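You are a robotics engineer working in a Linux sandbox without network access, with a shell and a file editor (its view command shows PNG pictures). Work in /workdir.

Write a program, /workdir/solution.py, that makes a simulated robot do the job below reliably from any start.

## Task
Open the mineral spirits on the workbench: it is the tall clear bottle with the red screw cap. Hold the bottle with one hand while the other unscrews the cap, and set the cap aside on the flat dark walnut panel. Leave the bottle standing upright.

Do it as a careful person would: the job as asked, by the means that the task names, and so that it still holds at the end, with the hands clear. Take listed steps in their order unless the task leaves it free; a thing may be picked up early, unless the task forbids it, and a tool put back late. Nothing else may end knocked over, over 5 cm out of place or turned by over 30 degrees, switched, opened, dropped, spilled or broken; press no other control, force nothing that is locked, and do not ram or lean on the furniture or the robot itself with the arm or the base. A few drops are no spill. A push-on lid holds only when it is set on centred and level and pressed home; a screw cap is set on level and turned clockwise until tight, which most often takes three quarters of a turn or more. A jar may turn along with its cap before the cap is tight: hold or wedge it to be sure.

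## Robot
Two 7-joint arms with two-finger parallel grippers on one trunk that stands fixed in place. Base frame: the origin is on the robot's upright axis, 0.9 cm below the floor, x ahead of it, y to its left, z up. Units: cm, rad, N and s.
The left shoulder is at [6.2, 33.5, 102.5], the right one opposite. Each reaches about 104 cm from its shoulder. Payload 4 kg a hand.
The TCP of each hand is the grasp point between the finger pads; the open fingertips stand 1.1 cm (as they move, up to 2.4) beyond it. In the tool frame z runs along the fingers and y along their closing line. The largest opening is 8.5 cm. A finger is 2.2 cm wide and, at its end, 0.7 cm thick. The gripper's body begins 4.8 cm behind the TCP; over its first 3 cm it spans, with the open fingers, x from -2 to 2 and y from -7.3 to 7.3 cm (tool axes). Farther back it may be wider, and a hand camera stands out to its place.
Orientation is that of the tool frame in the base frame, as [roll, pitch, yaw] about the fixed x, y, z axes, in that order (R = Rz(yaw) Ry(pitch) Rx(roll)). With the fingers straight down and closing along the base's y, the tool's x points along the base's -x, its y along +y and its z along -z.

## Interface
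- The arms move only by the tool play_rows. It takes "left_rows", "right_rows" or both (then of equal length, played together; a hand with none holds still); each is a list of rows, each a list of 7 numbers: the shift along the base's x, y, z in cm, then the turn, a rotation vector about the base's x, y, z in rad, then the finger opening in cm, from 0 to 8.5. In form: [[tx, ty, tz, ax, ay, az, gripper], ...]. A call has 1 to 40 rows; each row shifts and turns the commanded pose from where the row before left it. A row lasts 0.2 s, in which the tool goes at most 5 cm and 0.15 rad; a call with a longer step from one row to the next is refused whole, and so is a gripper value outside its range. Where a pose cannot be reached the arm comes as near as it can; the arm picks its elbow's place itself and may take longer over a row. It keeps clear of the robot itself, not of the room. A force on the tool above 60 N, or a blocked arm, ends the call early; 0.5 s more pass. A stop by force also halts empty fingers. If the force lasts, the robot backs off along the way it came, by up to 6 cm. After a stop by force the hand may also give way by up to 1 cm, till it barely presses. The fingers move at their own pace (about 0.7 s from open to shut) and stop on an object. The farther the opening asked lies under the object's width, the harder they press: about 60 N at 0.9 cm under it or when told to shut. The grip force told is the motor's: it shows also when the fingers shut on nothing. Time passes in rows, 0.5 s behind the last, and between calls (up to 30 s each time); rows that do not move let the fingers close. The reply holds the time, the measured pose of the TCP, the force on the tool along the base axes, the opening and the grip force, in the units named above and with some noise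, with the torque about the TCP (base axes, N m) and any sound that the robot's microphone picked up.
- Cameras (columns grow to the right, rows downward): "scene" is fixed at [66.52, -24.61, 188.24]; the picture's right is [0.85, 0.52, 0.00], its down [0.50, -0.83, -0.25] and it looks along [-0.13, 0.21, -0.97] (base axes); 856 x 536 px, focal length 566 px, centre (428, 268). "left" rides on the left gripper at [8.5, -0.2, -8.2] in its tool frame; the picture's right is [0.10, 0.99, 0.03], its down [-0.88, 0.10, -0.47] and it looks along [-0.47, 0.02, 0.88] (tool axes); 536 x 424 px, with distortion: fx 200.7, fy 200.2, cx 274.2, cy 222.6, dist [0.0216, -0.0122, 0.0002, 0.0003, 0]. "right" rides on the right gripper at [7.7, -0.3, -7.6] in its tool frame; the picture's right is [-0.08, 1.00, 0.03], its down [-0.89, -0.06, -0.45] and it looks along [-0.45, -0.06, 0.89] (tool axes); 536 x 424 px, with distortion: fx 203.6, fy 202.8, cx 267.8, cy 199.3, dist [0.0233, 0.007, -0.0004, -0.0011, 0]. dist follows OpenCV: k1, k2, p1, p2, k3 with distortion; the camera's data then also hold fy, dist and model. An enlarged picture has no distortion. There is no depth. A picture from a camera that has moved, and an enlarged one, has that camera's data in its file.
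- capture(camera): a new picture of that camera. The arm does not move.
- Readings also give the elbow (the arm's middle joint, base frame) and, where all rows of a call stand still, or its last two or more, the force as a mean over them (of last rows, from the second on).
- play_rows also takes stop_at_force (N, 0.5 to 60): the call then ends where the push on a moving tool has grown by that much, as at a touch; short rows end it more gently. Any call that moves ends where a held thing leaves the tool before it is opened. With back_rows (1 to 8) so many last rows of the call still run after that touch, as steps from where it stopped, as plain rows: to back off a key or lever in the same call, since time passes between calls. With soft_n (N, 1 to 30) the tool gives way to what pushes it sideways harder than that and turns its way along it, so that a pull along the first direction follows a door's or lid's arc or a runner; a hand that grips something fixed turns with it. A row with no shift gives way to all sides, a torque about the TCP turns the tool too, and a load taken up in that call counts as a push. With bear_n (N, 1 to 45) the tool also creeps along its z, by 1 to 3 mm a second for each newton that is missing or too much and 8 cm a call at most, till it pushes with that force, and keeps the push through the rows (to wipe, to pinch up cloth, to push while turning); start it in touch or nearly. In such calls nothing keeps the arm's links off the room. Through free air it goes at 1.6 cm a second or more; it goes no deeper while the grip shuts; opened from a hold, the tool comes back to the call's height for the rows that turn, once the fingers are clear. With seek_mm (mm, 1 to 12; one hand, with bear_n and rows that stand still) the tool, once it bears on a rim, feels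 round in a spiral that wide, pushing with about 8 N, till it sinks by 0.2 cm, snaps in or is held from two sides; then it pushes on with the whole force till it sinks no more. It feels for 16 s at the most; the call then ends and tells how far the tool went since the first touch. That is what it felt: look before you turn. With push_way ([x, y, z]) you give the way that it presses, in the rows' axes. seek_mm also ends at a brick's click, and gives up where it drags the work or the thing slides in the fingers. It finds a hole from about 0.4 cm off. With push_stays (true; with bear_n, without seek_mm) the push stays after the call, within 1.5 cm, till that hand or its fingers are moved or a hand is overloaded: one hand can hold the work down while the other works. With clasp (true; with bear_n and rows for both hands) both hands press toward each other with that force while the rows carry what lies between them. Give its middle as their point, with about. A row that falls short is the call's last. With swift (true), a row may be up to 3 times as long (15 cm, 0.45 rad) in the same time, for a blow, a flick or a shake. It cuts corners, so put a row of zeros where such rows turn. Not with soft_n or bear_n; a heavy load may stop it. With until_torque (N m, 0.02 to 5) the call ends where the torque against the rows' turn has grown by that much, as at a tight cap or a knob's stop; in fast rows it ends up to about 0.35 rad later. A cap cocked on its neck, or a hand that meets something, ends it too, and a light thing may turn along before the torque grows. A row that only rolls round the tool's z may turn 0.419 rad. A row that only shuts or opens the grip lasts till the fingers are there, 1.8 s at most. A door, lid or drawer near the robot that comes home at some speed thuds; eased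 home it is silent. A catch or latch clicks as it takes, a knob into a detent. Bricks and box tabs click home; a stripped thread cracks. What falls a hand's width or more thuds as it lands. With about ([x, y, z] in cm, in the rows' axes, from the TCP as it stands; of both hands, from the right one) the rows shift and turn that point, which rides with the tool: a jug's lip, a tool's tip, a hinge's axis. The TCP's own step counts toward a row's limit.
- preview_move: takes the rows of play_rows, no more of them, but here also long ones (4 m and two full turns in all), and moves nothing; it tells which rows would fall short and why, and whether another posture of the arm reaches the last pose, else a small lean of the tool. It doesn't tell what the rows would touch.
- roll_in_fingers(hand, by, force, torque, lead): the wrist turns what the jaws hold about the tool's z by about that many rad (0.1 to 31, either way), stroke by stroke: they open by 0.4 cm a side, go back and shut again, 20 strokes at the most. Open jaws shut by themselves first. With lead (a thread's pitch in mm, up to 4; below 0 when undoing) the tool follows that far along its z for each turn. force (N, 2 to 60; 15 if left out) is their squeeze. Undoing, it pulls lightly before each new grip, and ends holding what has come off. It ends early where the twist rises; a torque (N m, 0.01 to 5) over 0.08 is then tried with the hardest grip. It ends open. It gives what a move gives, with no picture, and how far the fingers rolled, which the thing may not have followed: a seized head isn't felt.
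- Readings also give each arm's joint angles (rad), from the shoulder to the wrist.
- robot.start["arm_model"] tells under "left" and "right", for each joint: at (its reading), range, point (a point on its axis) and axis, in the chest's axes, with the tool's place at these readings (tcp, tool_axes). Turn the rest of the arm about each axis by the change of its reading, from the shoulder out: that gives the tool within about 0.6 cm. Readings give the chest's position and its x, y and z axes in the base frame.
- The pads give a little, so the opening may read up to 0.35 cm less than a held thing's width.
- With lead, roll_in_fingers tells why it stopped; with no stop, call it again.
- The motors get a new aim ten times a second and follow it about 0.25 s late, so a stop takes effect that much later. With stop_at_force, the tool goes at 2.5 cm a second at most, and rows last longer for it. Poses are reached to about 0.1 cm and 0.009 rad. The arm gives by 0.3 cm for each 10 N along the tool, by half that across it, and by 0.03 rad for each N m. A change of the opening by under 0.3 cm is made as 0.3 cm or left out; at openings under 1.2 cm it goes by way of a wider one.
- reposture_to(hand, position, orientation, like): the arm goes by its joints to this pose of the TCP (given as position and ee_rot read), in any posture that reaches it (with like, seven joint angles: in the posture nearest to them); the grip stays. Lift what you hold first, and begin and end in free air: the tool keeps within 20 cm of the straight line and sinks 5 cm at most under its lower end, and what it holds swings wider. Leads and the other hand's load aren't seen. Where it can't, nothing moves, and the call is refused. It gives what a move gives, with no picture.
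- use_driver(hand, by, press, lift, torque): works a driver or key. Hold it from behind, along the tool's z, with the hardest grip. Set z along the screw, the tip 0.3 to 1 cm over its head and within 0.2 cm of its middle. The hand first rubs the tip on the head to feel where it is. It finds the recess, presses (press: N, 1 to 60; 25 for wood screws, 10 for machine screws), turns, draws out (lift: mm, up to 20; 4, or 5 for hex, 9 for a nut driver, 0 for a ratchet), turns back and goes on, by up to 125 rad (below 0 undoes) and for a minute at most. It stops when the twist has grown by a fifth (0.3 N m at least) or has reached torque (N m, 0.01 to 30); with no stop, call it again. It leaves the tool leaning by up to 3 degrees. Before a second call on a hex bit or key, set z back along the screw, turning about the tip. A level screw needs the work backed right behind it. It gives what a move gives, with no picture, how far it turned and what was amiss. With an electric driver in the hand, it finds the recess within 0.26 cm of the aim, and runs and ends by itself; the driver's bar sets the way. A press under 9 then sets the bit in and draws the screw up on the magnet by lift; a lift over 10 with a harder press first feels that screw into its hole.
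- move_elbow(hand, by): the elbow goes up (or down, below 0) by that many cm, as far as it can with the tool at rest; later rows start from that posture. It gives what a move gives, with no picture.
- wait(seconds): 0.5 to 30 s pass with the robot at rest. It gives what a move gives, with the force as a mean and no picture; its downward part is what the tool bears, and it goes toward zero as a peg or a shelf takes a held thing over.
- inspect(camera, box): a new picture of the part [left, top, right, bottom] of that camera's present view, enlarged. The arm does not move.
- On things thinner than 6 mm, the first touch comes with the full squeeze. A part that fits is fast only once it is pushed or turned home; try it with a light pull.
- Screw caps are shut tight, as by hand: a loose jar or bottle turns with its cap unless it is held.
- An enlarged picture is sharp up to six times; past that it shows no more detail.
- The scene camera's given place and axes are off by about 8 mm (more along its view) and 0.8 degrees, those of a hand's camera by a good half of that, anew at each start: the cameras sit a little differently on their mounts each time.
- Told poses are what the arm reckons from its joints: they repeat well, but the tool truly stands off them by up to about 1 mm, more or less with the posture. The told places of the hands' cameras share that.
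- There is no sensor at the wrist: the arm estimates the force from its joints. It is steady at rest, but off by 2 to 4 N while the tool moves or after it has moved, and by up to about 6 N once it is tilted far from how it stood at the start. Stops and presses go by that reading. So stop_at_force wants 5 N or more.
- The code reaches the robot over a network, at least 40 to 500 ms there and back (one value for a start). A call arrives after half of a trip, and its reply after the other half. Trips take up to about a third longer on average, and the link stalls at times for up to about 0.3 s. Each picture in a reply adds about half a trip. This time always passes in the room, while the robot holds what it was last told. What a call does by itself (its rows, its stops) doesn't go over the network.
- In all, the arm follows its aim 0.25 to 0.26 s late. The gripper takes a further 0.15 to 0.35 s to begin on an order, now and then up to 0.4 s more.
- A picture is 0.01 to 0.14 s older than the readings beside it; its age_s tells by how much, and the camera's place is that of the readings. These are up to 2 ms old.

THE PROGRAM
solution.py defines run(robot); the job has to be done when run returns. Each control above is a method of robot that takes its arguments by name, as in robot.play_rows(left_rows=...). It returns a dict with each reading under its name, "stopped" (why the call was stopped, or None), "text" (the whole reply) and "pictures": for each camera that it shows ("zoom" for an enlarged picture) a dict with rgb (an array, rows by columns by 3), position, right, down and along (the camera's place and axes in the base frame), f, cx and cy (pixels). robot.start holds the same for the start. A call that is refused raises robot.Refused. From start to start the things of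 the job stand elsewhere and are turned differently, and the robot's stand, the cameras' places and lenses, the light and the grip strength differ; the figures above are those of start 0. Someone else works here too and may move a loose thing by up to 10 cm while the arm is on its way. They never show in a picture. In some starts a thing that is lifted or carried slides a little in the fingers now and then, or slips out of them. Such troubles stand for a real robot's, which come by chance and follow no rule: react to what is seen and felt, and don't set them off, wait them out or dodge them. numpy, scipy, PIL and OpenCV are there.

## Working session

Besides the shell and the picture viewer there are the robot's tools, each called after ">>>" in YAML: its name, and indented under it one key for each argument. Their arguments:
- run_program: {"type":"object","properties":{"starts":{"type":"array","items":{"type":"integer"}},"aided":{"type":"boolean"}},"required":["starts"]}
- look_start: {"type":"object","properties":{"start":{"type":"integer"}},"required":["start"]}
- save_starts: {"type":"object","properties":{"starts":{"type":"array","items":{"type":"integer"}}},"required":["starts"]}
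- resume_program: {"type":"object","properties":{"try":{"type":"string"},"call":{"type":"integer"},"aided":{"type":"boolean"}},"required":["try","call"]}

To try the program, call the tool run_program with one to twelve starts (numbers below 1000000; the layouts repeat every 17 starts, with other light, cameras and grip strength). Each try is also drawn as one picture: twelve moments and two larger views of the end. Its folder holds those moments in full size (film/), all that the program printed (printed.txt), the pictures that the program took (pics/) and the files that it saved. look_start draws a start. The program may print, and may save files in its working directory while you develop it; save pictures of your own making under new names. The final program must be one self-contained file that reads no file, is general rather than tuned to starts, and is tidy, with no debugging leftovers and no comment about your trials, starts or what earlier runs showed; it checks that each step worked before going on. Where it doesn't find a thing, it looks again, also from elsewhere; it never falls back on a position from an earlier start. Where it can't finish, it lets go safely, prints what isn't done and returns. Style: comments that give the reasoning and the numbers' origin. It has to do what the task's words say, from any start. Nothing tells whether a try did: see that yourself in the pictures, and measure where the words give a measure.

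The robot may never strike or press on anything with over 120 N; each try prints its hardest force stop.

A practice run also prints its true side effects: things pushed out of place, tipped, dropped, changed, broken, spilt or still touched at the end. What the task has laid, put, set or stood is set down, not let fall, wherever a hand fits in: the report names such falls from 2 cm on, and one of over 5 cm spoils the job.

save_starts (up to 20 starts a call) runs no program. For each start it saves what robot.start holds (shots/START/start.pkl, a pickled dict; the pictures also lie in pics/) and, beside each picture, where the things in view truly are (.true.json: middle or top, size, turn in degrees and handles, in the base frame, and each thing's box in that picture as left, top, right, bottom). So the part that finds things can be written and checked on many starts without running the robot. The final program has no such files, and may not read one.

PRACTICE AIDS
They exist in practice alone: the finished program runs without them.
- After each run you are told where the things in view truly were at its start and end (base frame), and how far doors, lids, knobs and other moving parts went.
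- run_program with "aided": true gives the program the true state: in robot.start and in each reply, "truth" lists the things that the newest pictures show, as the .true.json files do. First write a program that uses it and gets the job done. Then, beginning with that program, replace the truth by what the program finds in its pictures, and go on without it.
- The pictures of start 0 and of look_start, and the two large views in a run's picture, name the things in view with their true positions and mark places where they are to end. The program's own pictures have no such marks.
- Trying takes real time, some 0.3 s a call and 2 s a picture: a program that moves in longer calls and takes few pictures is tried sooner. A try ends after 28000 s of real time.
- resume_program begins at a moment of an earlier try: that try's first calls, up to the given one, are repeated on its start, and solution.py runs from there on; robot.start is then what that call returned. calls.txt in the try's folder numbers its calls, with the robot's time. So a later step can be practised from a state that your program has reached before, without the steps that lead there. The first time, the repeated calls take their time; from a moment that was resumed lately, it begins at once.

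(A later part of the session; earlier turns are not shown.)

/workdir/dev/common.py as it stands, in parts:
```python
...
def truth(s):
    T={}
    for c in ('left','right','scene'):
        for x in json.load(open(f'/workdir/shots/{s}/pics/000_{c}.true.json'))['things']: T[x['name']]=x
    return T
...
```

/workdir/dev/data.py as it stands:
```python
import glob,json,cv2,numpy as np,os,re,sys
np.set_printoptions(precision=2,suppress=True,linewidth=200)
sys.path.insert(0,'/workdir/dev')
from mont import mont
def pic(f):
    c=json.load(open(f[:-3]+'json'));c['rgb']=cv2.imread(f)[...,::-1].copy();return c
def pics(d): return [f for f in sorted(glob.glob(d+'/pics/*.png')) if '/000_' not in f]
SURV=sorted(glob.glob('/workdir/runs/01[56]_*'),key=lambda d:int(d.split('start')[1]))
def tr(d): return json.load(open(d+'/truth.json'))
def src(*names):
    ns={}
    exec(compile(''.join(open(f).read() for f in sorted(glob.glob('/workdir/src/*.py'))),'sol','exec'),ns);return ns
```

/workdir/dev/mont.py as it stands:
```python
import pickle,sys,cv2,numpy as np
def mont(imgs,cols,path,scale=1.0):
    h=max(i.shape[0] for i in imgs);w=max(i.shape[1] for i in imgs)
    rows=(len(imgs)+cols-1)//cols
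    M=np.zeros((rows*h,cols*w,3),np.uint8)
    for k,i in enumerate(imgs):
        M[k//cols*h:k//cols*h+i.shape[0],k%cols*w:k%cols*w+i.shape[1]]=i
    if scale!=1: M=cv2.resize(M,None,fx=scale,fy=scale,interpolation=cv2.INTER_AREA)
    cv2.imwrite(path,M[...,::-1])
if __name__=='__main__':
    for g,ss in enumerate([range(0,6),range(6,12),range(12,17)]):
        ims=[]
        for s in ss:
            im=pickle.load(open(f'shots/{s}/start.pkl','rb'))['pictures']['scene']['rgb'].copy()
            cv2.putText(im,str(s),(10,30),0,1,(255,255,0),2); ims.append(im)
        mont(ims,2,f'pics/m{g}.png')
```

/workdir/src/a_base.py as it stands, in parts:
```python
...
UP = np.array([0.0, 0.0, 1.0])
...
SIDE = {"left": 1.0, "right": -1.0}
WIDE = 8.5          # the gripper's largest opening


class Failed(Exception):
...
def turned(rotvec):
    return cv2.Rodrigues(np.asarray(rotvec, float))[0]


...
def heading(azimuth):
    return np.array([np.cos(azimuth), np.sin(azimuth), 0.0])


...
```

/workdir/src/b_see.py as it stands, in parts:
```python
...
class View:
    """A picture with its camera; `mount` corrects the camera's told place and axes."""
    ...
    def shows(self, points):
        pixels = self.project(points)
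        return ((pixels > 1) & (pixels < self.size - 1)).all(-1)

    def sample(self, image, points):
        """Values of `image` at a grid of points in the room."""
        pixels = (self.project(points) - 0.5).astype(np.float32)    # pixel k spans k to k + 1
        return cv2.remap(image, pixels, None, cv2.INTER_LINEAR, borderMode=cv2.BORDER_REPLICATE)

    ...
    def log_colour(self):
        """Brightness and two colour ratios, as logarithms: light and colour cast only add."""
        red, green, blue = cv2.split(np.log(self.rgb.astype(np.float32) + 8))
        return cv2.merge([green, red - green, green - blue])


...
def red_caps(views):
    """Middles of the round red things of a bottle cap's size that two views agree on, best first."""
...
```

View /workdir/pics/v.png

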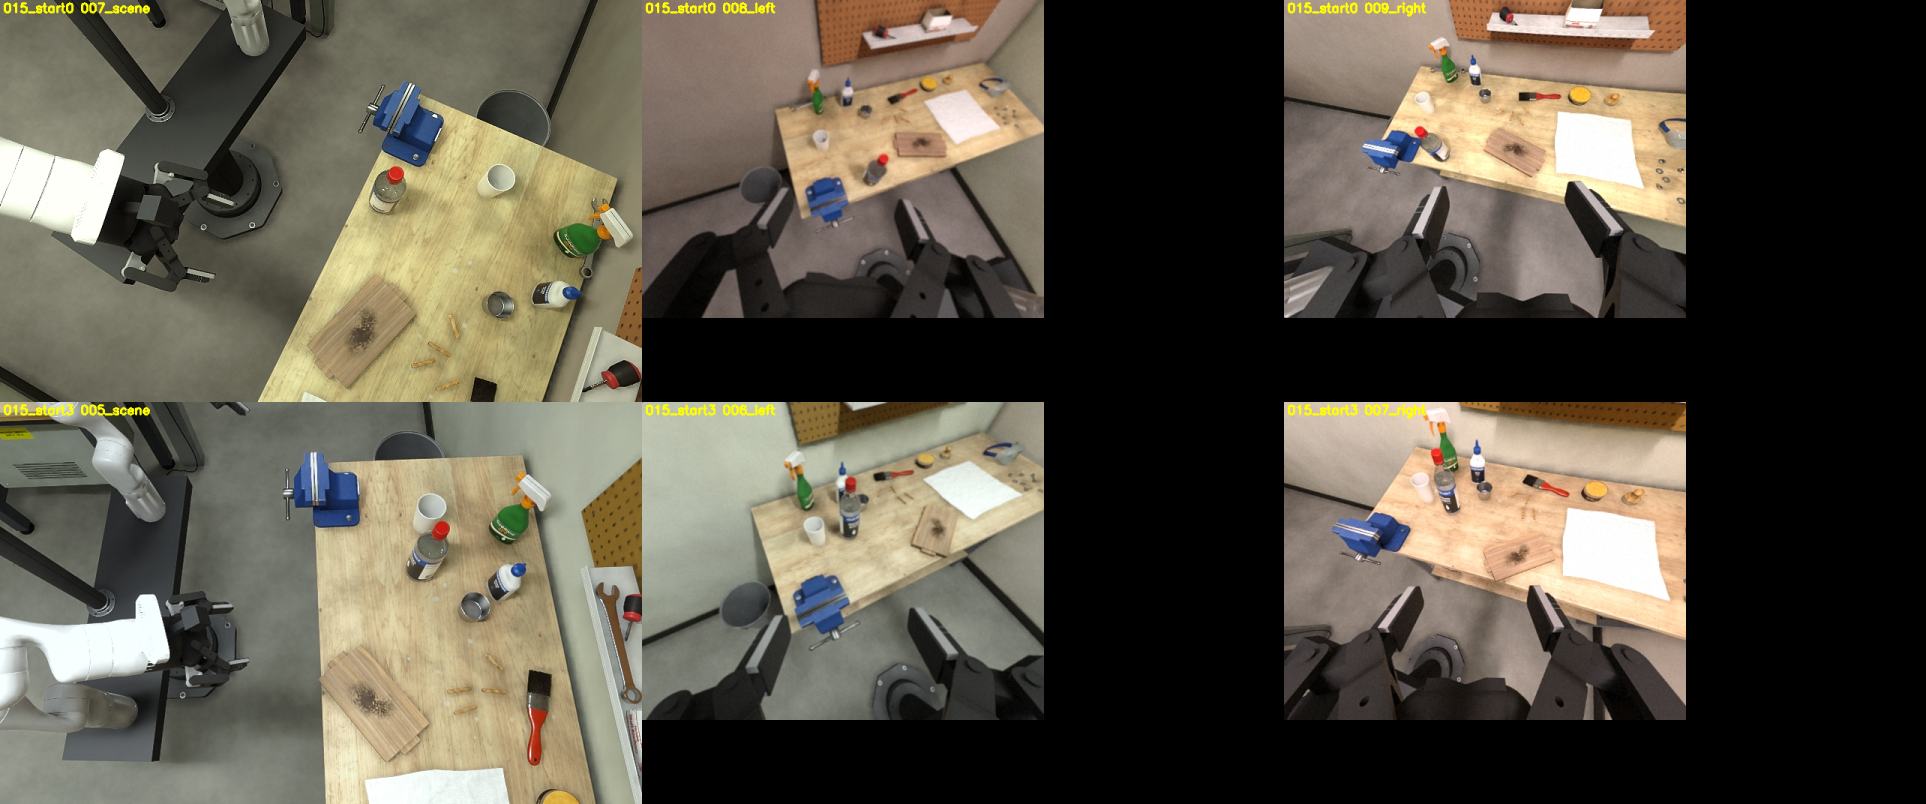

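```bash
cd /workdir && cat > dev/t_bench.py <<'E'
from data import *;globals().update(src());import time
CELL=0.5
def plan_grid(z,x=(45,120),y=(-55,45),cell=CELL):
    xs,ys=np.meshgrid(np.arange(*x,cell),np.arange(*y,cell),indexing='ij')
    return np.dstack([xs,ys,np.full_like(xs,z)])
def sweep(views,zs):
    ims=[v.log_colour() for v in views];out=[]
    for z in zs:
        g=plan_grid(z,cell=1.0);pl=[]
        for v,im in zip(views,ims):
            p=v.sample(cv2.GaussianBlur(im,(0,0),1.0),g)*np.float32([1,3,2])
            p=cv2.GaussianBlur(p,(0,0),0.8)-cv2.GaussianBlur(p,(0,0),2.5)
            p/=np.sqrt(cv2.GaussianBlur((p*p).sum(-1),(0,0),3)+0.03**2)[...,None]
            pl.append(p*v.shows(g)[...,None])
        out.append([(a*b).sum(-1).mean() for a,b in itertools.combinations(pl,2)])
    return np.array(out)
if __name__=='__main__':
  ims=[]
  for d in SURV:
    F=pics(d);T=tr(d);V=[View(pic(f)) for f in F[:3]];b=T['mineral spirits']['foot_top_z'][0]
    c=red_caps(V)[0];t=time.time()
    zs=c[2]-np.arange(14,36,0.5);s=sweep(V,zs)
    print(d[-2:],round(b,1),zs[s.argmax(0)]-b,round(zs[s.sum(1).argmax()]-b,1),s.max(0),np.median(s,0),round(c[2]-b,1),round(time.time()-t,2))
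    g=plan_grid(b+1.9)
    ims.append([v.sample(v.rgb,g)[::-1,::-1].copy() for v in V])
  mont([i for r in ims for i in r],9,'/workdir/pics/v.png',1.1)
E
cd dev && python3 t_bench.py
```

```text
t0 83.2 [-0.91 -1.91  1.59] 0.6 [0.2  0.23 0.35] [0.07 0.12 0.12] 21.6 0.31
t1 93.7 [0.33 2.33 0.83] 0.8 [0.17 0.17 0.2 ] [0.02 0.04 0.05] 25.3 0.3
t2 92.4 [-1.69 -1.19  1.31] -0.2 [0.17 0.16 0.33] [0.02 0.03 0.15] 24.3 0.3
t3 91.0 [-1.18  0.82  0.82] -0.2 [0.28 0.18 0.28] [0.01 0.07 0.1 ] 23.8 0.3
t4 83.2 [ 3.19 -1.81  1.19] 0.7 [0.08 0.11 0.32] [0.05 0.05 0.14] 21.7 0.3
t5 90.5 [-1.07  0.93  1.93] 0.4 [0.18 0.17 0.16] [0.02 0.03 0.09] 24.4 0.31
t6 82.2 [-0.3 -1.3 -0.8] -0.8 [0.16 0.19 0.25] [0.06 0.07 0.12] 21.2 0.31
t7 85.7 [ 2.6  0.1 -0.4] 0.6 [0.26 0.22 0.24] [0.04 0.05 0.09] 22.1 0.32
t8 83.8 [0.76 0.76 2.26] 1.3 [0.17 0.16 0.23] [0.04 0.04 0.06] 22.3 0.32
t9 81.6 [ 2.41 -2.59  2.41] 0.9 [0.08 0.17 0.19] [0.   0.02 0.04] 19.9 0.31
10 81.9 [ 3.7  4.2 -0.3] 2.2 [0.2  0.24 0.28] [0.08 0.03 0.13] 22.2 0.31
11 89.5 [1.43 0.93 1.43] 1.4 [0.27 0.23 0.28] [0.02 0.03 0.12] 24.4 0.31
12 90.5 [0.04 2.54 2.54] 1.5 [0.21 0.2  0.21] [0.04 0.06 0.11] 25.0 0.31
13 84.7 [0.37 0.37 1.87] 0.9 [0.18 0.18 0.29] [0.05 0.08 0.12] 22.4 0.31
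14 81.4 [0.15 2.15 2.65] 2.1 [0.18 0.17 0.25] [0.05 0.05 0.04] 22.1 0.31
15 86.4 [  2.48 -10.52  -1.02] -0.5 [0.09 0.03 0.21] [0.01 0.01 0.1 ] 22.5 0.31
16 91.9 [1.54 0.54 1.04] 1.0 [0.15 0.16 0.24] [0.04 0.04 0.1 ] 25.0 0.3
```

View /workdir/pics/v.png

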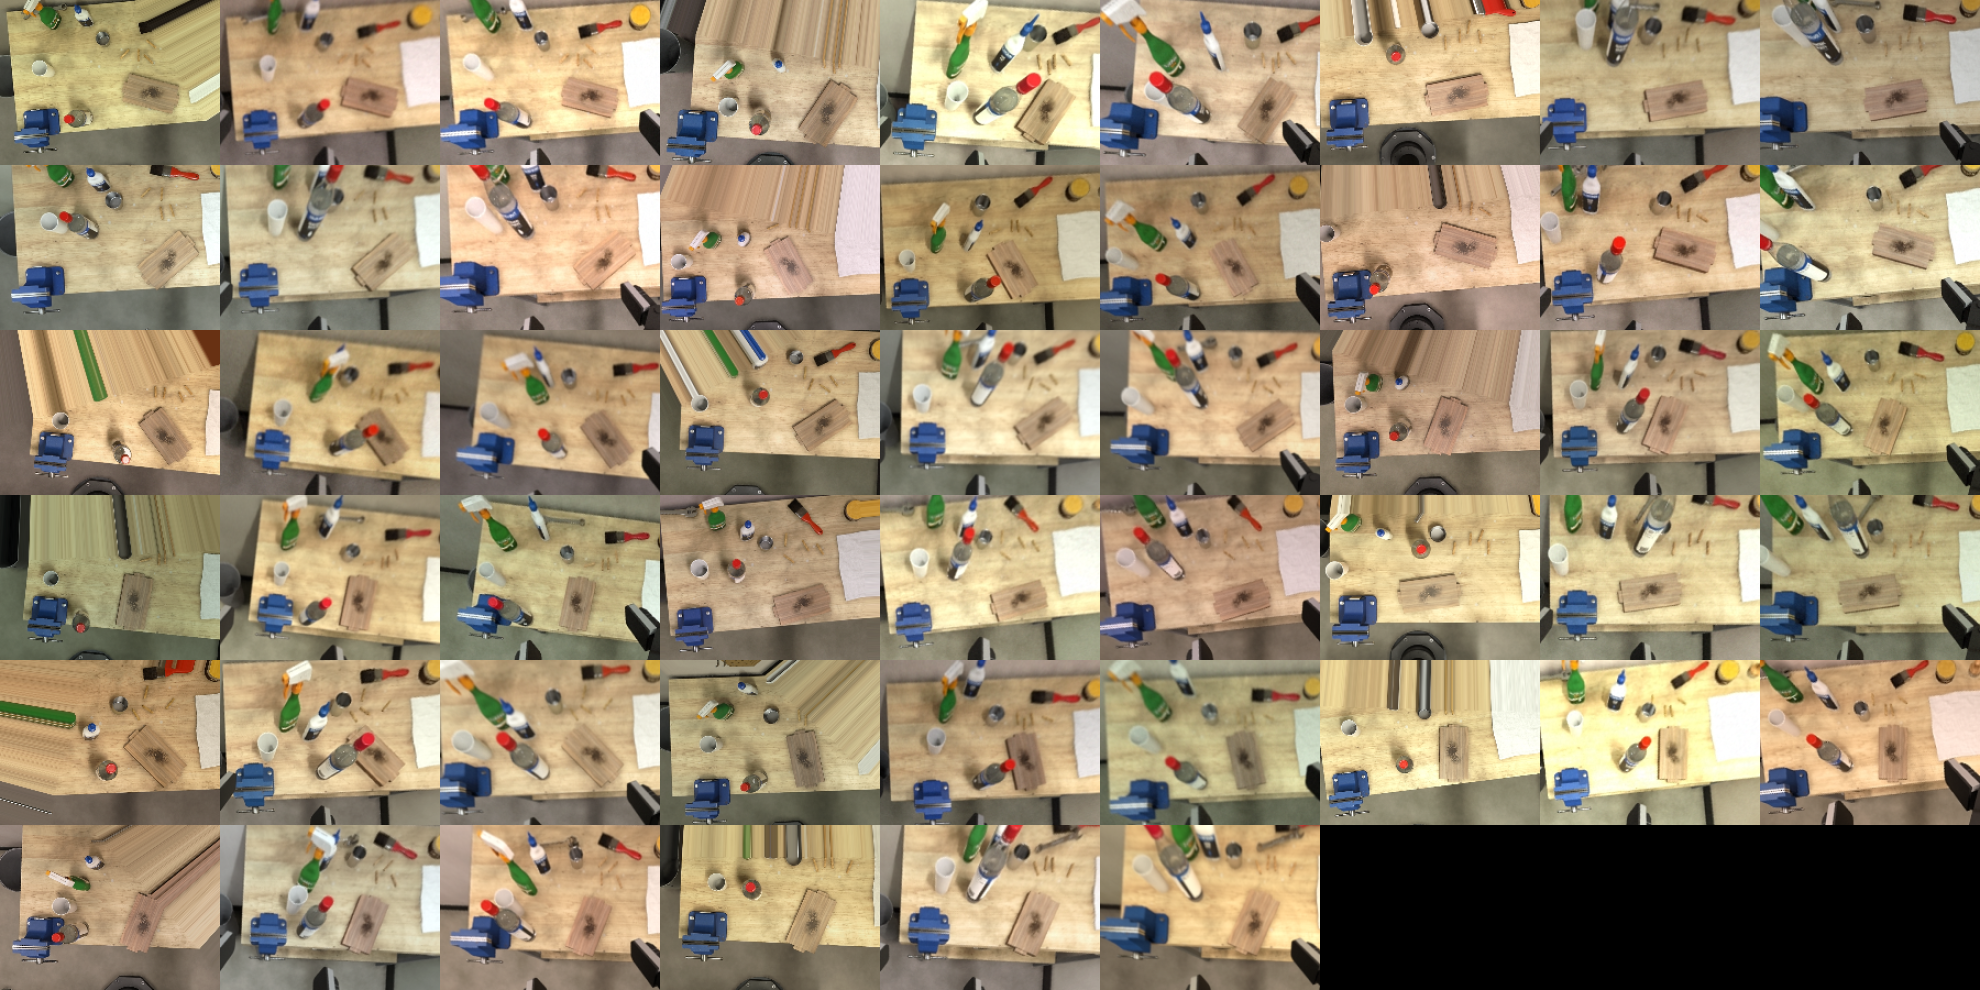

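```bash
cd /workdir/dev && cat > t_col.py <<'E'
from t_bench import *
for d in SURV:
    F=pics(d);T=tr(d);V=[View(pic(f)) for f in F[:3]];P=T['walnut back panel']
    g=plan_grid(P['foot_top_z'][1]);a=np.radians(P['yaw']);l=(g-P['centre'])@turned(UP*a)
    u,w=np.abs(l[...,0])-P['size'][0]/2,np.abs(l[...,1])-P['size'][1]/2
    ins=(u<-2)&(w<-3);ring=(np.maximum(u,w)>2)&(np.maximum(u,w)<6)
    s=d[-2:]
    for v in V:
        p=v.sample(v.log_colour(),g);ok=v.shows(g)
        o=np.median(p[ring&ok],0);s+=f"  {o} {np.median(p[ins&ok],0)-o}"
    print(s)
E
python3 t_col.py; cat common.py
```

```text
t0  [5.3  0.06 0.35] [-0.33  0.08 -0.05]  [5.25 0.17 0.27] [-0.34  0.1  -0.05]  [5.45 0.12 0.27] [-0.36  0.12 -0.06]
t1  [5.28 0.11 0.18] [-0.32  0.06  0.02]  [5.49 0.04 0.25] [-0.32  0.1   0.04]  [5.3  0.12 0.18] [-0.33  0.07  0.04]
t2  [5.34 0.12 0.24] [-0.21  0.08 -0.05]  [5.24 0.1  0.26] [-0.26  0.09 -0.07]  [5.14 0.1  0.22] [-0.26  0.09 -0.08]
t3  [5.3  0.06 0.21] [-0.18  0.06  0.01]  [5.3  0.06 0.2 ] [-0.18  0.06  0.01]  [5.4  0.16 0.21] [-0.19  0.09  0.01]
t4  [5.21 0.17 0.19] [-0.1   0.04 -0.08]  [5.07 0.15 0.38] [-0.11  0.05 -0.08]  [5.05 0.17 0.29] [-0.11  0.05 -0.08]
t5  [5.29 0.18 0.2 ] [-0.25  0.06 -0.04]  [5.25 0.16 0.25] [-0.25  0.08 -0.05]  [5.39 0.07 0.24] [-0.27  0.07 -0.06]
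t6  [5.29 0.16 0.29] [-0.36  0.05 -0.05]  [5.22 0.14 0.33] [-0.37  0.06 -0.04]  [5.21 0.16 0.28] [-0.36  0.04 -0.06]
t7  [5.27 0.12 0.24] [-0.32  0.07  0.01]  [5.41 0.09 0.22] [-0.34  0.07 -0.  ]  [5.3  0.16 0.24] [-0.33  0.06 -0.01]
t8  [5.1  0.17 0.19] [-0.13  0.06 -0.03]  [5.16 0.13 0.22] [-0.14  0.07 -0.02]  [5.2  0.09 0.34] [-0.15  0.07 -0.02]
t9  [5.03 0.02 0.3 ] [-0.24  0.07 -0.07]  [5.24 0.14 0.3 ] [-0.22  0.07 -0.07]  [5.18 0.06 0.29] [-0.24  0.08 -0.07]
10  [5.12 0.14 0.2 ] [-0.25  0.08 -0.02]  [5.35 0.08 0.25] [-0.25  0.09 -0.01]  [5.12 0.19 0.21] [-0.24  0.07 -0.02]
11  [5.43 0.09 0.27] [-0.21  0.04 -0.03]  [5.41 0.08 0.27] [-0.25  0.06 -0.03]  [5.26 0.05 0.3 ] [-0.26  0.06 -0.03]
12  [5.13 0.18 0.32] [-0.25  0.04  0.01]  [5.27 0.13 0.26] [-0.31  0.07 -0.  ]  [5.28 0.13 0.25] [-0.23  0.04  0.01]
13  [5.17 0.08 0.27] [-0.38  0.05 -0.07]  [5.14 0.15 0.27] [-0.36  0.05 -0.08]  [5.21 0.06 0.29] [-0.39  0.04 -0.07]
14  [5.38 0.08 0.29] [-0.27  0.05 -0.05]  [5.56 0.01 0.29] [-0.25  0.14  0.01]  [5.26 0.2  0.29] [-0.29  0.05 -0.04]
15  [5.06 0.13 0.19] [-0.16  0.1  -0.02]  [5.28 0.06 0.18] [-0.28  0.1  -0.06]  [5.23 0.18 0.26] [-0.27  0.1  -0.05]
16  [5.28 0.1  0.3 ] [-0.2   0.06 -0.01]  [5.38 0.11 0.23] [-0.25  0.06 -0.03]  [5.35 0.16 0.34] [-0.25  0.07 -0.05]
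import pickle,json,glob,os,numpy as np
from scipy.spatial.transform import Rotation as Rot
def load(s): return pickle.load(open(f'/workdir/shots/{s}/start.pkl','rb'))
def truth(s):
    T={}
    for c in ('left','right','scene'):
        for x in json.load(open(f'/workdir/shots/{s}/pics/000_{c}.true.json'))['things']: T[x['name']]=x
    return T
def starts(): return sorted(int(os.path.basename(p)) for p in glob.glob('/workdir/shots/*'))
```

```bash
cd /workdir && cat > src/c_bench.py <<'E'

def plan_grid(height, cell=CELL):
    """Points of a level plane over all that the arms reach ahead of the robot."""
    xs, ys = np.meshgrid(np.arange(40, 116, cell), np.arange(-60, 60, cell), indexing="ij")
    return np.dstack([xs, ys, np.full(xs.shape, height)])


def bench_height(views, cap):
    """The level, a bottle's height under the cap, at which the views' textures agree best."""
    images = [cv2.GaussianBlur(view.log_colour(), (0, 0), 1.0) * np.float32([1, 3, 2]) for view in views]

    def agreement(height):
        grid, plans = plan_grid(height, 1.0), []
        for view, image in zip(views, images):
            plan = view.sample(image, grid)
            plan = cv2.GaussianBlur(plan, (0, 0), 0.8) - cv2.GaussianBlur(plan, (0, 0), 2.5)
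            contrast = np.sqrt(cv2.GaussianBlur((plan * plan).sum(-1), (0, 0), 3.0) + 0.001)
            plans.append(plan * (view.shows(grid) / contrast)[..., None])
        return sum((a * b).sum() for a, b in itertools.combinations(plans, 2))

    return max(cap[2] - np.arange(16.0, 33.0, 0.5), key=agreement)


def wood_plan(view, height):
    """Plan of the bench: its colours less those of the bare top nearby, and where it is wood."""
    grid = plan_grid(height)
    plan, shown = view.sample(cv2.GaussianBlur(view.log_colour(), (0, 0), 1.0), grid), view.shows(grid)
    # The top is the one large bright yellowish surface; floor and walls are grey.
    warmth = plan @ [0.3, 1.0, 1.0]
    off = plan - np.median(plan[shown & (warmth > np.percentile(warmth[shown], 65))], axis=0)
    x, y = (grid[..., 0] - 80) / 40, grid[..., 1] / 40
    terms = np.dstack([np.ones_like(x), x, y, x * x, x * y, y * y])
    for spread in (2.0, 1.5, 1.0):      # the light changes smoothly over it
        bare = shown & (np.abs(off) < spread * np.array([0.12, 0.03, 0.05])).all(-1)
        off = plan - terms @ np.linalg.lstsq(terms[bare], plan[bare], rcond=None)[0]
    wood = shown & ((off > [-0.8, -0.06, -0.13]) & (off < [0.25, 0.25, 0.2])).all(-1)
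    return off, wood


def find_panel(views, bench):
    """Middle of the walnut panel, its long axis and half its length and width, or None.

    It is the oblong of wood that is both darker and redder than the top all round it.
    """
    grid = plan_grid(bench + PANEL_THICKNESS)
    walnut, seen = 0.0, 0.0
    for view in views:
        off, wood = wood_plan(view, bench + PANEL_THICKNESS)
        walnut = walnut + wood * np.clip(np.minimum(-off[..., 0] / 0.08, off[..., 1] / 0.04), 0, 1)
        seen = seen + view.shows(grid)
    walnut = (walnut / np.maximum(seen, 1)).astype(np.float32)
    window = np.dstack(np.mgrid[-50:51, -50:51]) * CELL
    best, panel = 0.4, None
    for angle, length, width in itertools.product(np.arange(0, np.pi, np.pi / 24), (11, 13, 15), (6, 7, 8)):
        outside = (np.abs(window @ turned(UP * angle)[:2, :2]) - [length, width]).max(-1)
        inner, rim = outside < 0, (outside > 0.5) & (outside < 4)
        score = cv2.filter2D(walnut, -1, inner / inner.sum() - rim / rim.sum(), borderType=cv2.BORDER_CONSTANT)
        if score.max() > best:
            best = score.max()
            panel = grid[np.unravel_index(score.argmax(), score.shape)], heading(angle), length, width
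    DBG.append((walnut,best))
    return panel

E
cat > dev/t_panel.py <<'E'
from data import *;import time
import builtins;builtins.DBG=[];builtins.CELL=0.5;builtins.PANEL_THICKNESS=1.0
globals().update(src());ims=[]
for d in SURV:
    F=pics(d);T=tr(d);V=[View(pic(f)) for f in F[:3]];P=T['walnut back panel']
    t=time.time();c=red_caps(V)[0];b=bench_height(V,c);p=find_panel(V,b);w,best=DBG[-1]
    s=''
    for v in V:
        q=find_panel([v],b);s+=f" | {None if q is None else np.round(np.linalg.norm((q[0]-P['centre'])[:2]),1)} {DBG[-1][1]:.2f}"
    print(d[-2:],round(best,2),p and (p[0]-P['centre'],round((np.degrees(np.arctan2(p[1][1],p[1][0]))-P['yaw'])%180-90),p[2:]),P['size'],s)
    ims.append(np.dstack([w[::-1,::-1]*255]*3).astype(np.uint8).copy())
mont(ims,6,'/workdir/pics/v.png',1.1)
E
cd dev; time python3 t_panel.py
```

```text
t0 0.75 (array([0.3 , 0.1 , 0.69]), -1, (13, 7)) [13.1, 26.2, 1.8]  | 1.8 0.79 | 0.8 0.73 | 0.2 0.89
t1 0.65 (array([-1.5 ,  0.7 ,  0.83]), 4, (15, 8)) [14.9, 29.9, 2.0]  | 84.3 0.68 | 2.7 0.81 | 1.2 0.64
t2 0.73 (array([ 0.2 ,  0.4 , -0.69]), -3, (15, 8)) [14.8, 29.7, 2.0]  | 0.2 0.77 | 0.3 0.74 | 0.9 0.76
t3 0.69 (array([ 0.3 , -0.3 , -0.18]), -4, (15, 8)) [14.4, 28.8, 2.0]  | 2.0 0.79 | 0.3 0.75 | 1.8 0.58
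t4 0.61 (array([-0.3 , -0.5 ,  0.79]), 8, (13, 7)) [13.2, 26.4, 1.8]  | 1.6 0.63 | 1.4 0.72 | 1.5 0.72
t5 0.75 (array([-0.5 ,  0.3 ,  0.43]), 0, (15, 8)) [14.3, 28.7, 1.9]  | 0.2 0.85 | 2.0 0.77 | 0.9 0.79
t6 0.63 (array([-0.6, -0.8, -0.7]), -6, (13, 8)) [13.1, 26.3, 1.8]  | 0.3 0.66 | 50.5 0.69 | 1.4 0.69
t7 0.66 (array([-0.2,  0.5,  0.7]), -4, (13, 7)) [13.5, 27.0, 1.8]  | 1.7 0.70 | 0.9 0.68 | 0.7 0.70
t8 0.74 (array([-0.6 , -0.6 ,  1.36]), -2, (13, 7)) [13.3, 26.5, 1.8]  | 0.6 0.84 | 0.7 0.72 | 1.3 0.73
t9 0.74 (array([-1.3 ,  0.4 ,  1.11]), -4, (13, 7)) [13.0, 25.9, 1.8]  | 1.4 0.84 | 1.3 0.75 | 1.8 0.80
10 0.7 (array([-2.3, -0.3,  1.3]), -10, (13, 8)) [13.1, 26.2, 1.8]  | 2.4 0.81 | 1.9 0.78 | 1.5 0.66
11 0.72 (array([ 0.1 , -0.6 ,  1.43]), -1, (15, 8)) [14.4, 28.8, 2.0]  | 34.3 0.68 | 0.1 0.76 | 1.2 0.76
12 0.58 (array([-1.3 ,  0.1 ,  1.54]), 0, (15, 8)) [14.3, 28.7, 1.9]  | 0.9 0.61 | 6.5 0.64 | 1.0 0.66
13 0.64 (array([-1.6 , -0.3 ,  1.47]), 2, (13, 7)) [13.3, 26.7, 1.8]  | 0.6 0.72 | 3.1 0.65 | 3.1 0.66
14 0.74 (array([0.6 , 0.8 , 1.75]), 1, (11, 7)) [13.0, 26.0, 1.8]  | 1.0 0.80 | 1.9 0.76 | 3.0 0.75
15 0.7 (array([-0.4 , -0.1 , -0.42]), 7, (15, 8)) [13.6, 27.3, 1.9]  | 2.2 0.84 | 0.4 0.77 | 1.8 0.77
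16 0.7 (array([-0.5 ,  1.4 ,  1.04]), 0, (15, 8)) [14.7, 29.4, 2.0]  | 2.1 0.80 | 2.8 0.71 | 1.1 0.76
real	0m36.315s
user	0m43.690s
sys	0m0.366s
```

View /workdir/pics/v.png

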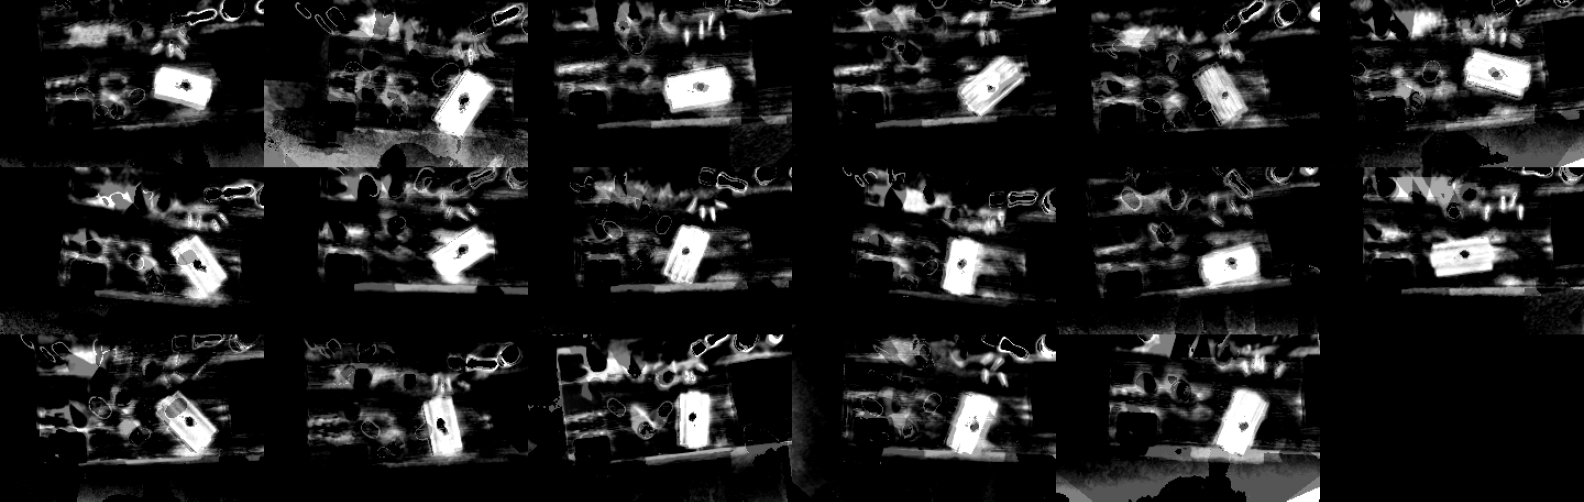

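```bash
cd /workdir/dev && cat > t_mv.py <<'E'
from data import *
import common
for s,d in enumerate(SURV):
    T=tr(d);S=common.truth(s)
    print(s,[(k[:6],np.round(np.array(T[k]['centre'])-S[k]['centre'],1).tolist()) for k in T if k in S and np.abs(np.array(T[k]['centre'])-S[k]['centre']).max()>.2],
      'bottle',T['mineral spirits']['centre'],'panel',T['walnut back panel']['centre'][:2],'cup',T['brush cup']['centre'][:2],'vice',T['vice jaw']['centre'][:2])
E
python3 t_mv.py; cat ../runs/015_start0/calls.txt | head -20; cat p_turn.py | head -70
```

```text
0 [] bottle [64.7, 6.3, 94.5] panel [75.7, -23.6] cup [86.0, 23.3] vice [57.4, 26.2]
1 [] bottle [67.7, -2.1, 106.6] panel [70.0, -31.7] cup [74.0, 11.5] vice [58.5, 28.0]
2 [] bottle [95.2, 10.5, 105.3] panel [74.8, -17.9] cup [102.6, 24.0] vice [61.0, 32.2]
3 [] bottle [90.2, 5.6, 103.5] panel [76.7, -30.2] cup [92.2, 19.6] vice [61.3, 26.8]
4 [] bottle [61.8, 3.4, 94.6] panel [73.3, -15.0] cup [75.3, 31.8] vice [56.8, 30.7]
5 [] bottle [70.4, 15.5, 103.0] panel [83.0, -21.3] cup [88.6, 38.8] vice [58.7, 29.2]
6 [] bottle [65.7, -9.0, 93.6] panel [71.1, -30.2] cup [79.2, 16.6] vice [61.5, 20.9]
7 [] bottle [88.6, 0.0, 97.4] panel [77.2, -30.5] cup [85.6, 25.5] vice [64.3, 23.5]
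8 [] bottle [76.0, 7.2, 95.3] panel [76.6, -11.9] cup [87.0, 27.3] vice [62.7, 26.8]
9 [] bottle [64.1, 6.0, 92.8] panel [71.3, -17.9] cup [81.9, 18.4] vice [62.5, 20.9]
10 [] bottle [84.3, 10.6, 93.3] panel [71.8, -19.2] cup [85.5, 26.4] vice [58.0, 28.6]
11 [] bottle [96.0, -1.4, 102.0] panel [75.4, -5.4] cup [86.9, 34.9] vice [62.0, 27.5]
12 [] bottle [69.0, -2.3, 103.0] panel [76.3, -25.1] cup [77.4, 23.7] vice [58.7, 29.2]
13 [] bottle [64.8, -0.9, 96.3] panel [74.6, -21.7] cup [80.9, 19.8] vice [53.4, 21.0]
14 [] bottle [71.7, 5.0, 92.7] panel [76.9, -16.8] cup [87.6, 28.3] vice [57.8, 29.5]
15 [] bottle [71.3, 6.4, 98.3] panel [74.4, -21.9] cup [82.5, 11.3] vice [65.8, 23.2]
16 [] bottle [89.0, 1.3, 104.6] panel [75.5, -25.4] cup [92.6, 16.4] vice [67.3, 22.6]
1 1.4 s play_rows
2 2.8 s play_rows
3 10.1 s reposture_to
4 17.2 s reposture_to
5 17.3 s capture
6 17.5 s capture
7 17.7 s capture
8 20.8 s play_rows
9 21.0 s capture
10 21.2 s inspect
11 25.3 s play_rows
12 25.4 s capture
13 25.6 s inspect
14 28.8 s play_rows
15 29.0 s capture
16 29.1 s inspect
17 33.2 s play_rows
18 33.4 s capture
19 33.5 s inspect
20 36.1 s play_rows
def run(robot):
    np.set_printoptions(precision=2,suppress=True)
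    g=Rig(robot);xy=np.array([67.8,-2.0]);top=120.0
    def lg(t):
        r=g.last;T={x['name']:x for x in r['truth']}
        print(t,r['clock'],r['left_position'],'F',r['left_ft_force'],'Tz',r['left_torque'][2],'o',r['left_opening'],r['left_finger_force'],'|',r['right_ft_force'],r['right_torque'][2],r['right_opening'],r['right_finger_force'],*[(T[n]['centre'],T[n]['yaw'],T[n]['tilt']) for n in ('lid','mineral spirits')])
    g.fingers('right',HOLD)
    pitch=.7;cap=np.r_[xy,top-1.0];R=side(-1,pitch);p=cap-R[:,2]*1.3+UP*.6
    g.go('left',p+UP*6,R);g.grip['left']=5.5
    g.rows('left',[[0,0,-1.5,0,0,0,5.5]]*4);lg('at');off=cap-p
    for k in range(STROKES):
        g.fingers('left',CAP);lg('shut')
        for n in ((1,1,1,1,6) if k==0 else (10,)):
            g.rows('left',[[0,0,.4*.1/6.28,0,0,.1,CAP]]*n,about=list(off));off=rod(UP,.1*n)@off;lg('turn')
        g.rows('left',[[0,0,.2,0,0,0,CAP]]*2);lg('pull')
        g.rows('left',[[0,0,-.2,0,0,0,CAP]]*2)
        g.fingers('left',5.5);lg('open')
        g.rows('left',[[0,0,0,0,0,-.1,5.5]]*10,about=list(off));off=rod(UP,-1.)@off
```

```bash
cd /workdir && cat > src/c_bench.py <<'E'

def plan_grid(height, cell=CELL):
    """Points of a level plane over all that the arms reach ahead of the robot."""
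    xs, ys = np.meshgrid(np.arange(40, 130, cell), np.arange(-60, 60, cell), indexing="ij")
    return np.dstack([xs, ys, np.full(xs.shape, height)])


def bench_height(views, cap):
    """The level, a bottle's height under the cap, at which the views' textures agree best."""
    images = [view.log_colour() * np.float32([1, 3, 2]) for view in views]

    def agreement(height):
        grid, plans = plan_grid(height, 1.0), []
        for view, image in zip(views, images):
            plan = view.sample(image, grid)
            plan = cv2.GaussianBlur(plan, (0, 0), 0.8) - cv2.GaussianBlur(plan, (0, 0), 2.5)
            contrast = np.sqrt(cv2.GaussianBlur((plan * plan).sum(-1), (0, 0), 3.0) + 0.001)
            plans.append(plan * (view.shows(grid) / contrast)[..., None])
        return sum((a * b).sum() for a, b in itertools.combinations(plans, 2))

    return max(cap[2] - np.arange(16.0, 33.0, 0.5), key=agreement)


def wood_plan(view, height):
    """Plan of the bench: its colours less those of the bare top there, and where it is wood."""
    grid = plan_grid(height)
    plan, shown = view.sample(view.log_colour(), grid), view.shows(grid)
    # The top is the one large bright yellowish surface; floor and walls are grey.
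    warmth = plan @ [0.3, 1.0, 1.0]
    plan = off = plan - np.median(plan[shown & (warmth > np.percentile(warmth[shown], 65))], axis=0)
    x, y = (grid[..., 0] - 80) / 40, grid[..., 1] / 40
    terms = np.dstack([np.ones_like(x), x, y, x * x, x * y, y * y])
    grain = np.array([0.12, 0.03, 0.05])
    for spread in (2.0, 1.5, 1.0):      # the light changes smoothly over it, and not by much
        bare = shown & (np.abs(off) < spread * grain).all(-1)
        light = terms @ np.linalg.lstsq(terms[bare], plan[bare], rcond=None)[0]
        off = plan - np.clip(light, -grain * [3, 1, 1], grain)
    wood = shown & ((off > [-0.7, -0.06, -0.13]) & (off < [0.25, 0.25, 0.2])).all(-1)
    return off, wood


def find_panel(views, bench):
    """Middle of the walnut panel and the way from there to one of its ends, or None.

    It is the oblong of wood that is both darker and redder than the top all round it.
    """
    grid = plan_grid(bench + 1.0)
    walnut, seen = 0.0, 0
    for view in views:
        off, wood = wood_plan(view, bench + 1.0)
        walnut = walnut + wood * np.clip(np.minimum(-off[..., 0] / 0.08, off[..., 1] / 0.04), 0, 1)
        seen = seen + view.shows(grid)
    walnut = (walnut / np.maximum(seen, 2)).astype(np.float32)
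    window = np.dstack(np.mgrid[-50:51, -50:51]) * CELL
    best, panel = 0.35, None
    for angle, length in itertools.product(np.arange(0, np.pi, np.pi / 36), (11, 12, 13, 14, 15, 16)):
        outside = (np.abs(window @ turned(UP * angle)[:2, :2]) - [length, 0.54 * length]).max(-1)
        inner, rim = outside < 0, (outside > 0) & (outside < 3.5)
        score = cv2.filter2D(walnut, -1, inner / inner.sum() - rim / rim.sum(),
                             borderType=cv2.BORDER_CONSTANT)
        if score.max() > best:
            best = score.max()
            panel = grid[np.unravel_index(score.argmax(), score.shape)], heading(angle) * length
    DBG.append((walnut,best))
    return panel


def clutter(views, bench):
    """Points that fill what stands on the bench: past them no camera sees its wood."""
    grid = plan_grid(bench)
    woods = [ndimage.binary_opening(wood & (off[..., 2] > -0.08), iterations=2)
             for off, wood in (wood_plan(view, bench) for view in views)]
    patches, _ = ndimage.label(sum(woods) > 1)
    top = np.argwhere(patches == np.bincount(patches[patches > 0], minlength=2).argmax())
    hull = cv2.convexHull(top[:, ::-1].astype(np.int32))
    standing = grid[cv2.fillConvexPoly(np.zeros(patches.shape, np.uint8), hull, 1) > 0]
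    points = []
    for height in np.arange(2.0, 27.0, 2.0):
        standing[:, 2] = bench + height
        for view, wood in zip(views, woods):
            rays = standing - view.position
            cells = (view.position + rays * (bench - view.position[2]) / rays[:, 2:] - grid[0, 0]) / CELL
            standing = standing[ndimage.map_coordinates(wood, cells[:, :2].T, order=0) == 0]
        points.append(standing.copy())
    return np.vstack(points)

E
python3 - <<'E'
import re
s=open('/workdir/src/b_see.py').read()
s=s.replace("return cv2.merge([green, red - green, green - blue])","return cv2.GaussianBlur(cv2.merge([green, red - green, green - blue]), (0, 0), 1.0)")
open('/workdir/src/b_see.py','w').write(s)
s=open('/workdir/src/a_base.py').read()
s=s.replace("WIDE = 8.5          # the gripper's largest opening\n","WIDE = 8.5          # the gripper's largest opening\nCELL = 0.5          # of plans of the bench: about two pixels of a hand's camera\n")
open('/workdir/src/a_base.py','w').write(s)
E
cat > dev/t_panel.py <<'E'
from data import *;import time
import builtins;builtins.DBG=[]
globals().update(src());ims=[]
for d in SURV:
    F=pics(d);T=tr(d);V=[View(pic(f)) for f in F[:3]];P=T['walnut back panel']
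    t=time.time();c=red_caps(V)[0];b=bench_height(V,c);p=find_panel(V,b);w,best=DBG[-1]
    C=clutter(V,b);H=np.zeros(w.shape);ij=np.round((C[:,:2]-[40,-60])/CELL).astype(int);np.maximum.at(H,tuple(ij.T),C[:,2]-b)
    print(d[-2:],round(best,2),p and (p[0]-P['centre'],round((np.degrees(np.arctan2(p[1][1],p[1][0]))-P['yaw'])%180-90),round(np.linalg.norm(p[1]))),P['size'],len(C),round(time.time()-t,1))
    im=V[2].sample(V[2].rgb,plan_grid(b))//2;col=cv2.applyColorMap((H*9.8).astype(np.uint8),cv2.COLORMAP_JET)[...,::-1];im[H>0]=col[H>0]
    ims.append(im[::-1,::-1].copy())
mont(ims,5,'/workdir/pics/v.png',1.5)
E
cd dev; time python3 t_panel.py
```

```text
t0 0.7 (array([0.3 , 0.1 , 0.19]), -1, 14) [13.1, 26.2, 1.8] 41251 0.8
t1 0.64 (array([-1.5 ,  0.7 ,  0.33]), 4, 15) [14.9, 29.9, 2.0] 27885 0.7
t2 0.67 (array([ 0.2 ,  0.4 , -0.19]), 0, 15) [14.8, 29.7, 2.0] 50873 0.7
t3 0.62 (array([-0.2 , -0.3 ,  0.32]), -1, 15) [14.4, 28.8, 2.0] 43719 0.7
t4 0.58 (array([-0.3 , -0.5 ,  0.79]), 6, 13) [13.2, 26.4, 1.8] 44506 0.7
t5 0.7 (array([-0.5 ,  0.3 ,  0.43]), 5, 15) [14.3, 28.7, 1.9] 42744 0.7
t6 0.56 (array([-0.6, -0.8, -0.7]), -1, 14) [13.1, 26.3, 1.8] 31232 0.7
t7 0.63 (array([-0.2,  1. ,  1.2]), -4, 14) [13.5, 27.0, 1.8] 38484 0.7
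t8 0.7 (array([-0.6 , -0.6 ,  1.36]), 1, 13) [13.3, 26.5, 1.8] 40143 0.7
t9 0.69 (array([-1.3 ,  0.4 ,  1.11]), 1, 13) [13.0, 25.9, 1.8] 30269 0.7
10 0.61 (array([-1.3,  0.2,  1.8]), -2, 14) [13.1, 26.2, 1.8] 72220 0.7
11 0.68 (array([ 0.1 , -0.6 ,  1.43]), 2, 15) [14.4, 28.8, 2.0] 44232 0.7
12 0.53 (array([-0.8 ,  0.1 ,  1.54]), 0, 15) [14.3, 28.7, 1.9] 31665 0.8
13 0.6 (array([-1.6 , -0.3 ,  1.47]), -3, 13) [13.3, 26.7, 1.8] 35126 0.7
14 0.67 (array([0.1 , 1.3 , 1.75]), 1, 13) [13.0, 26.0, 1.8] 54752 0.7
15 0.65 (array([-0.4 , -0.1 , -0.42]), 2, 15) [13.6, 27.3, 1.9] 41316 0.7
16 0.67 (array([-1.  ,  1.4 ,  1.04]), -2, 16) [14.7, 29.4, 2.0] 44738 0.7
real	0m13.534s
user	0m17.884s
sys	0m0.484s
```

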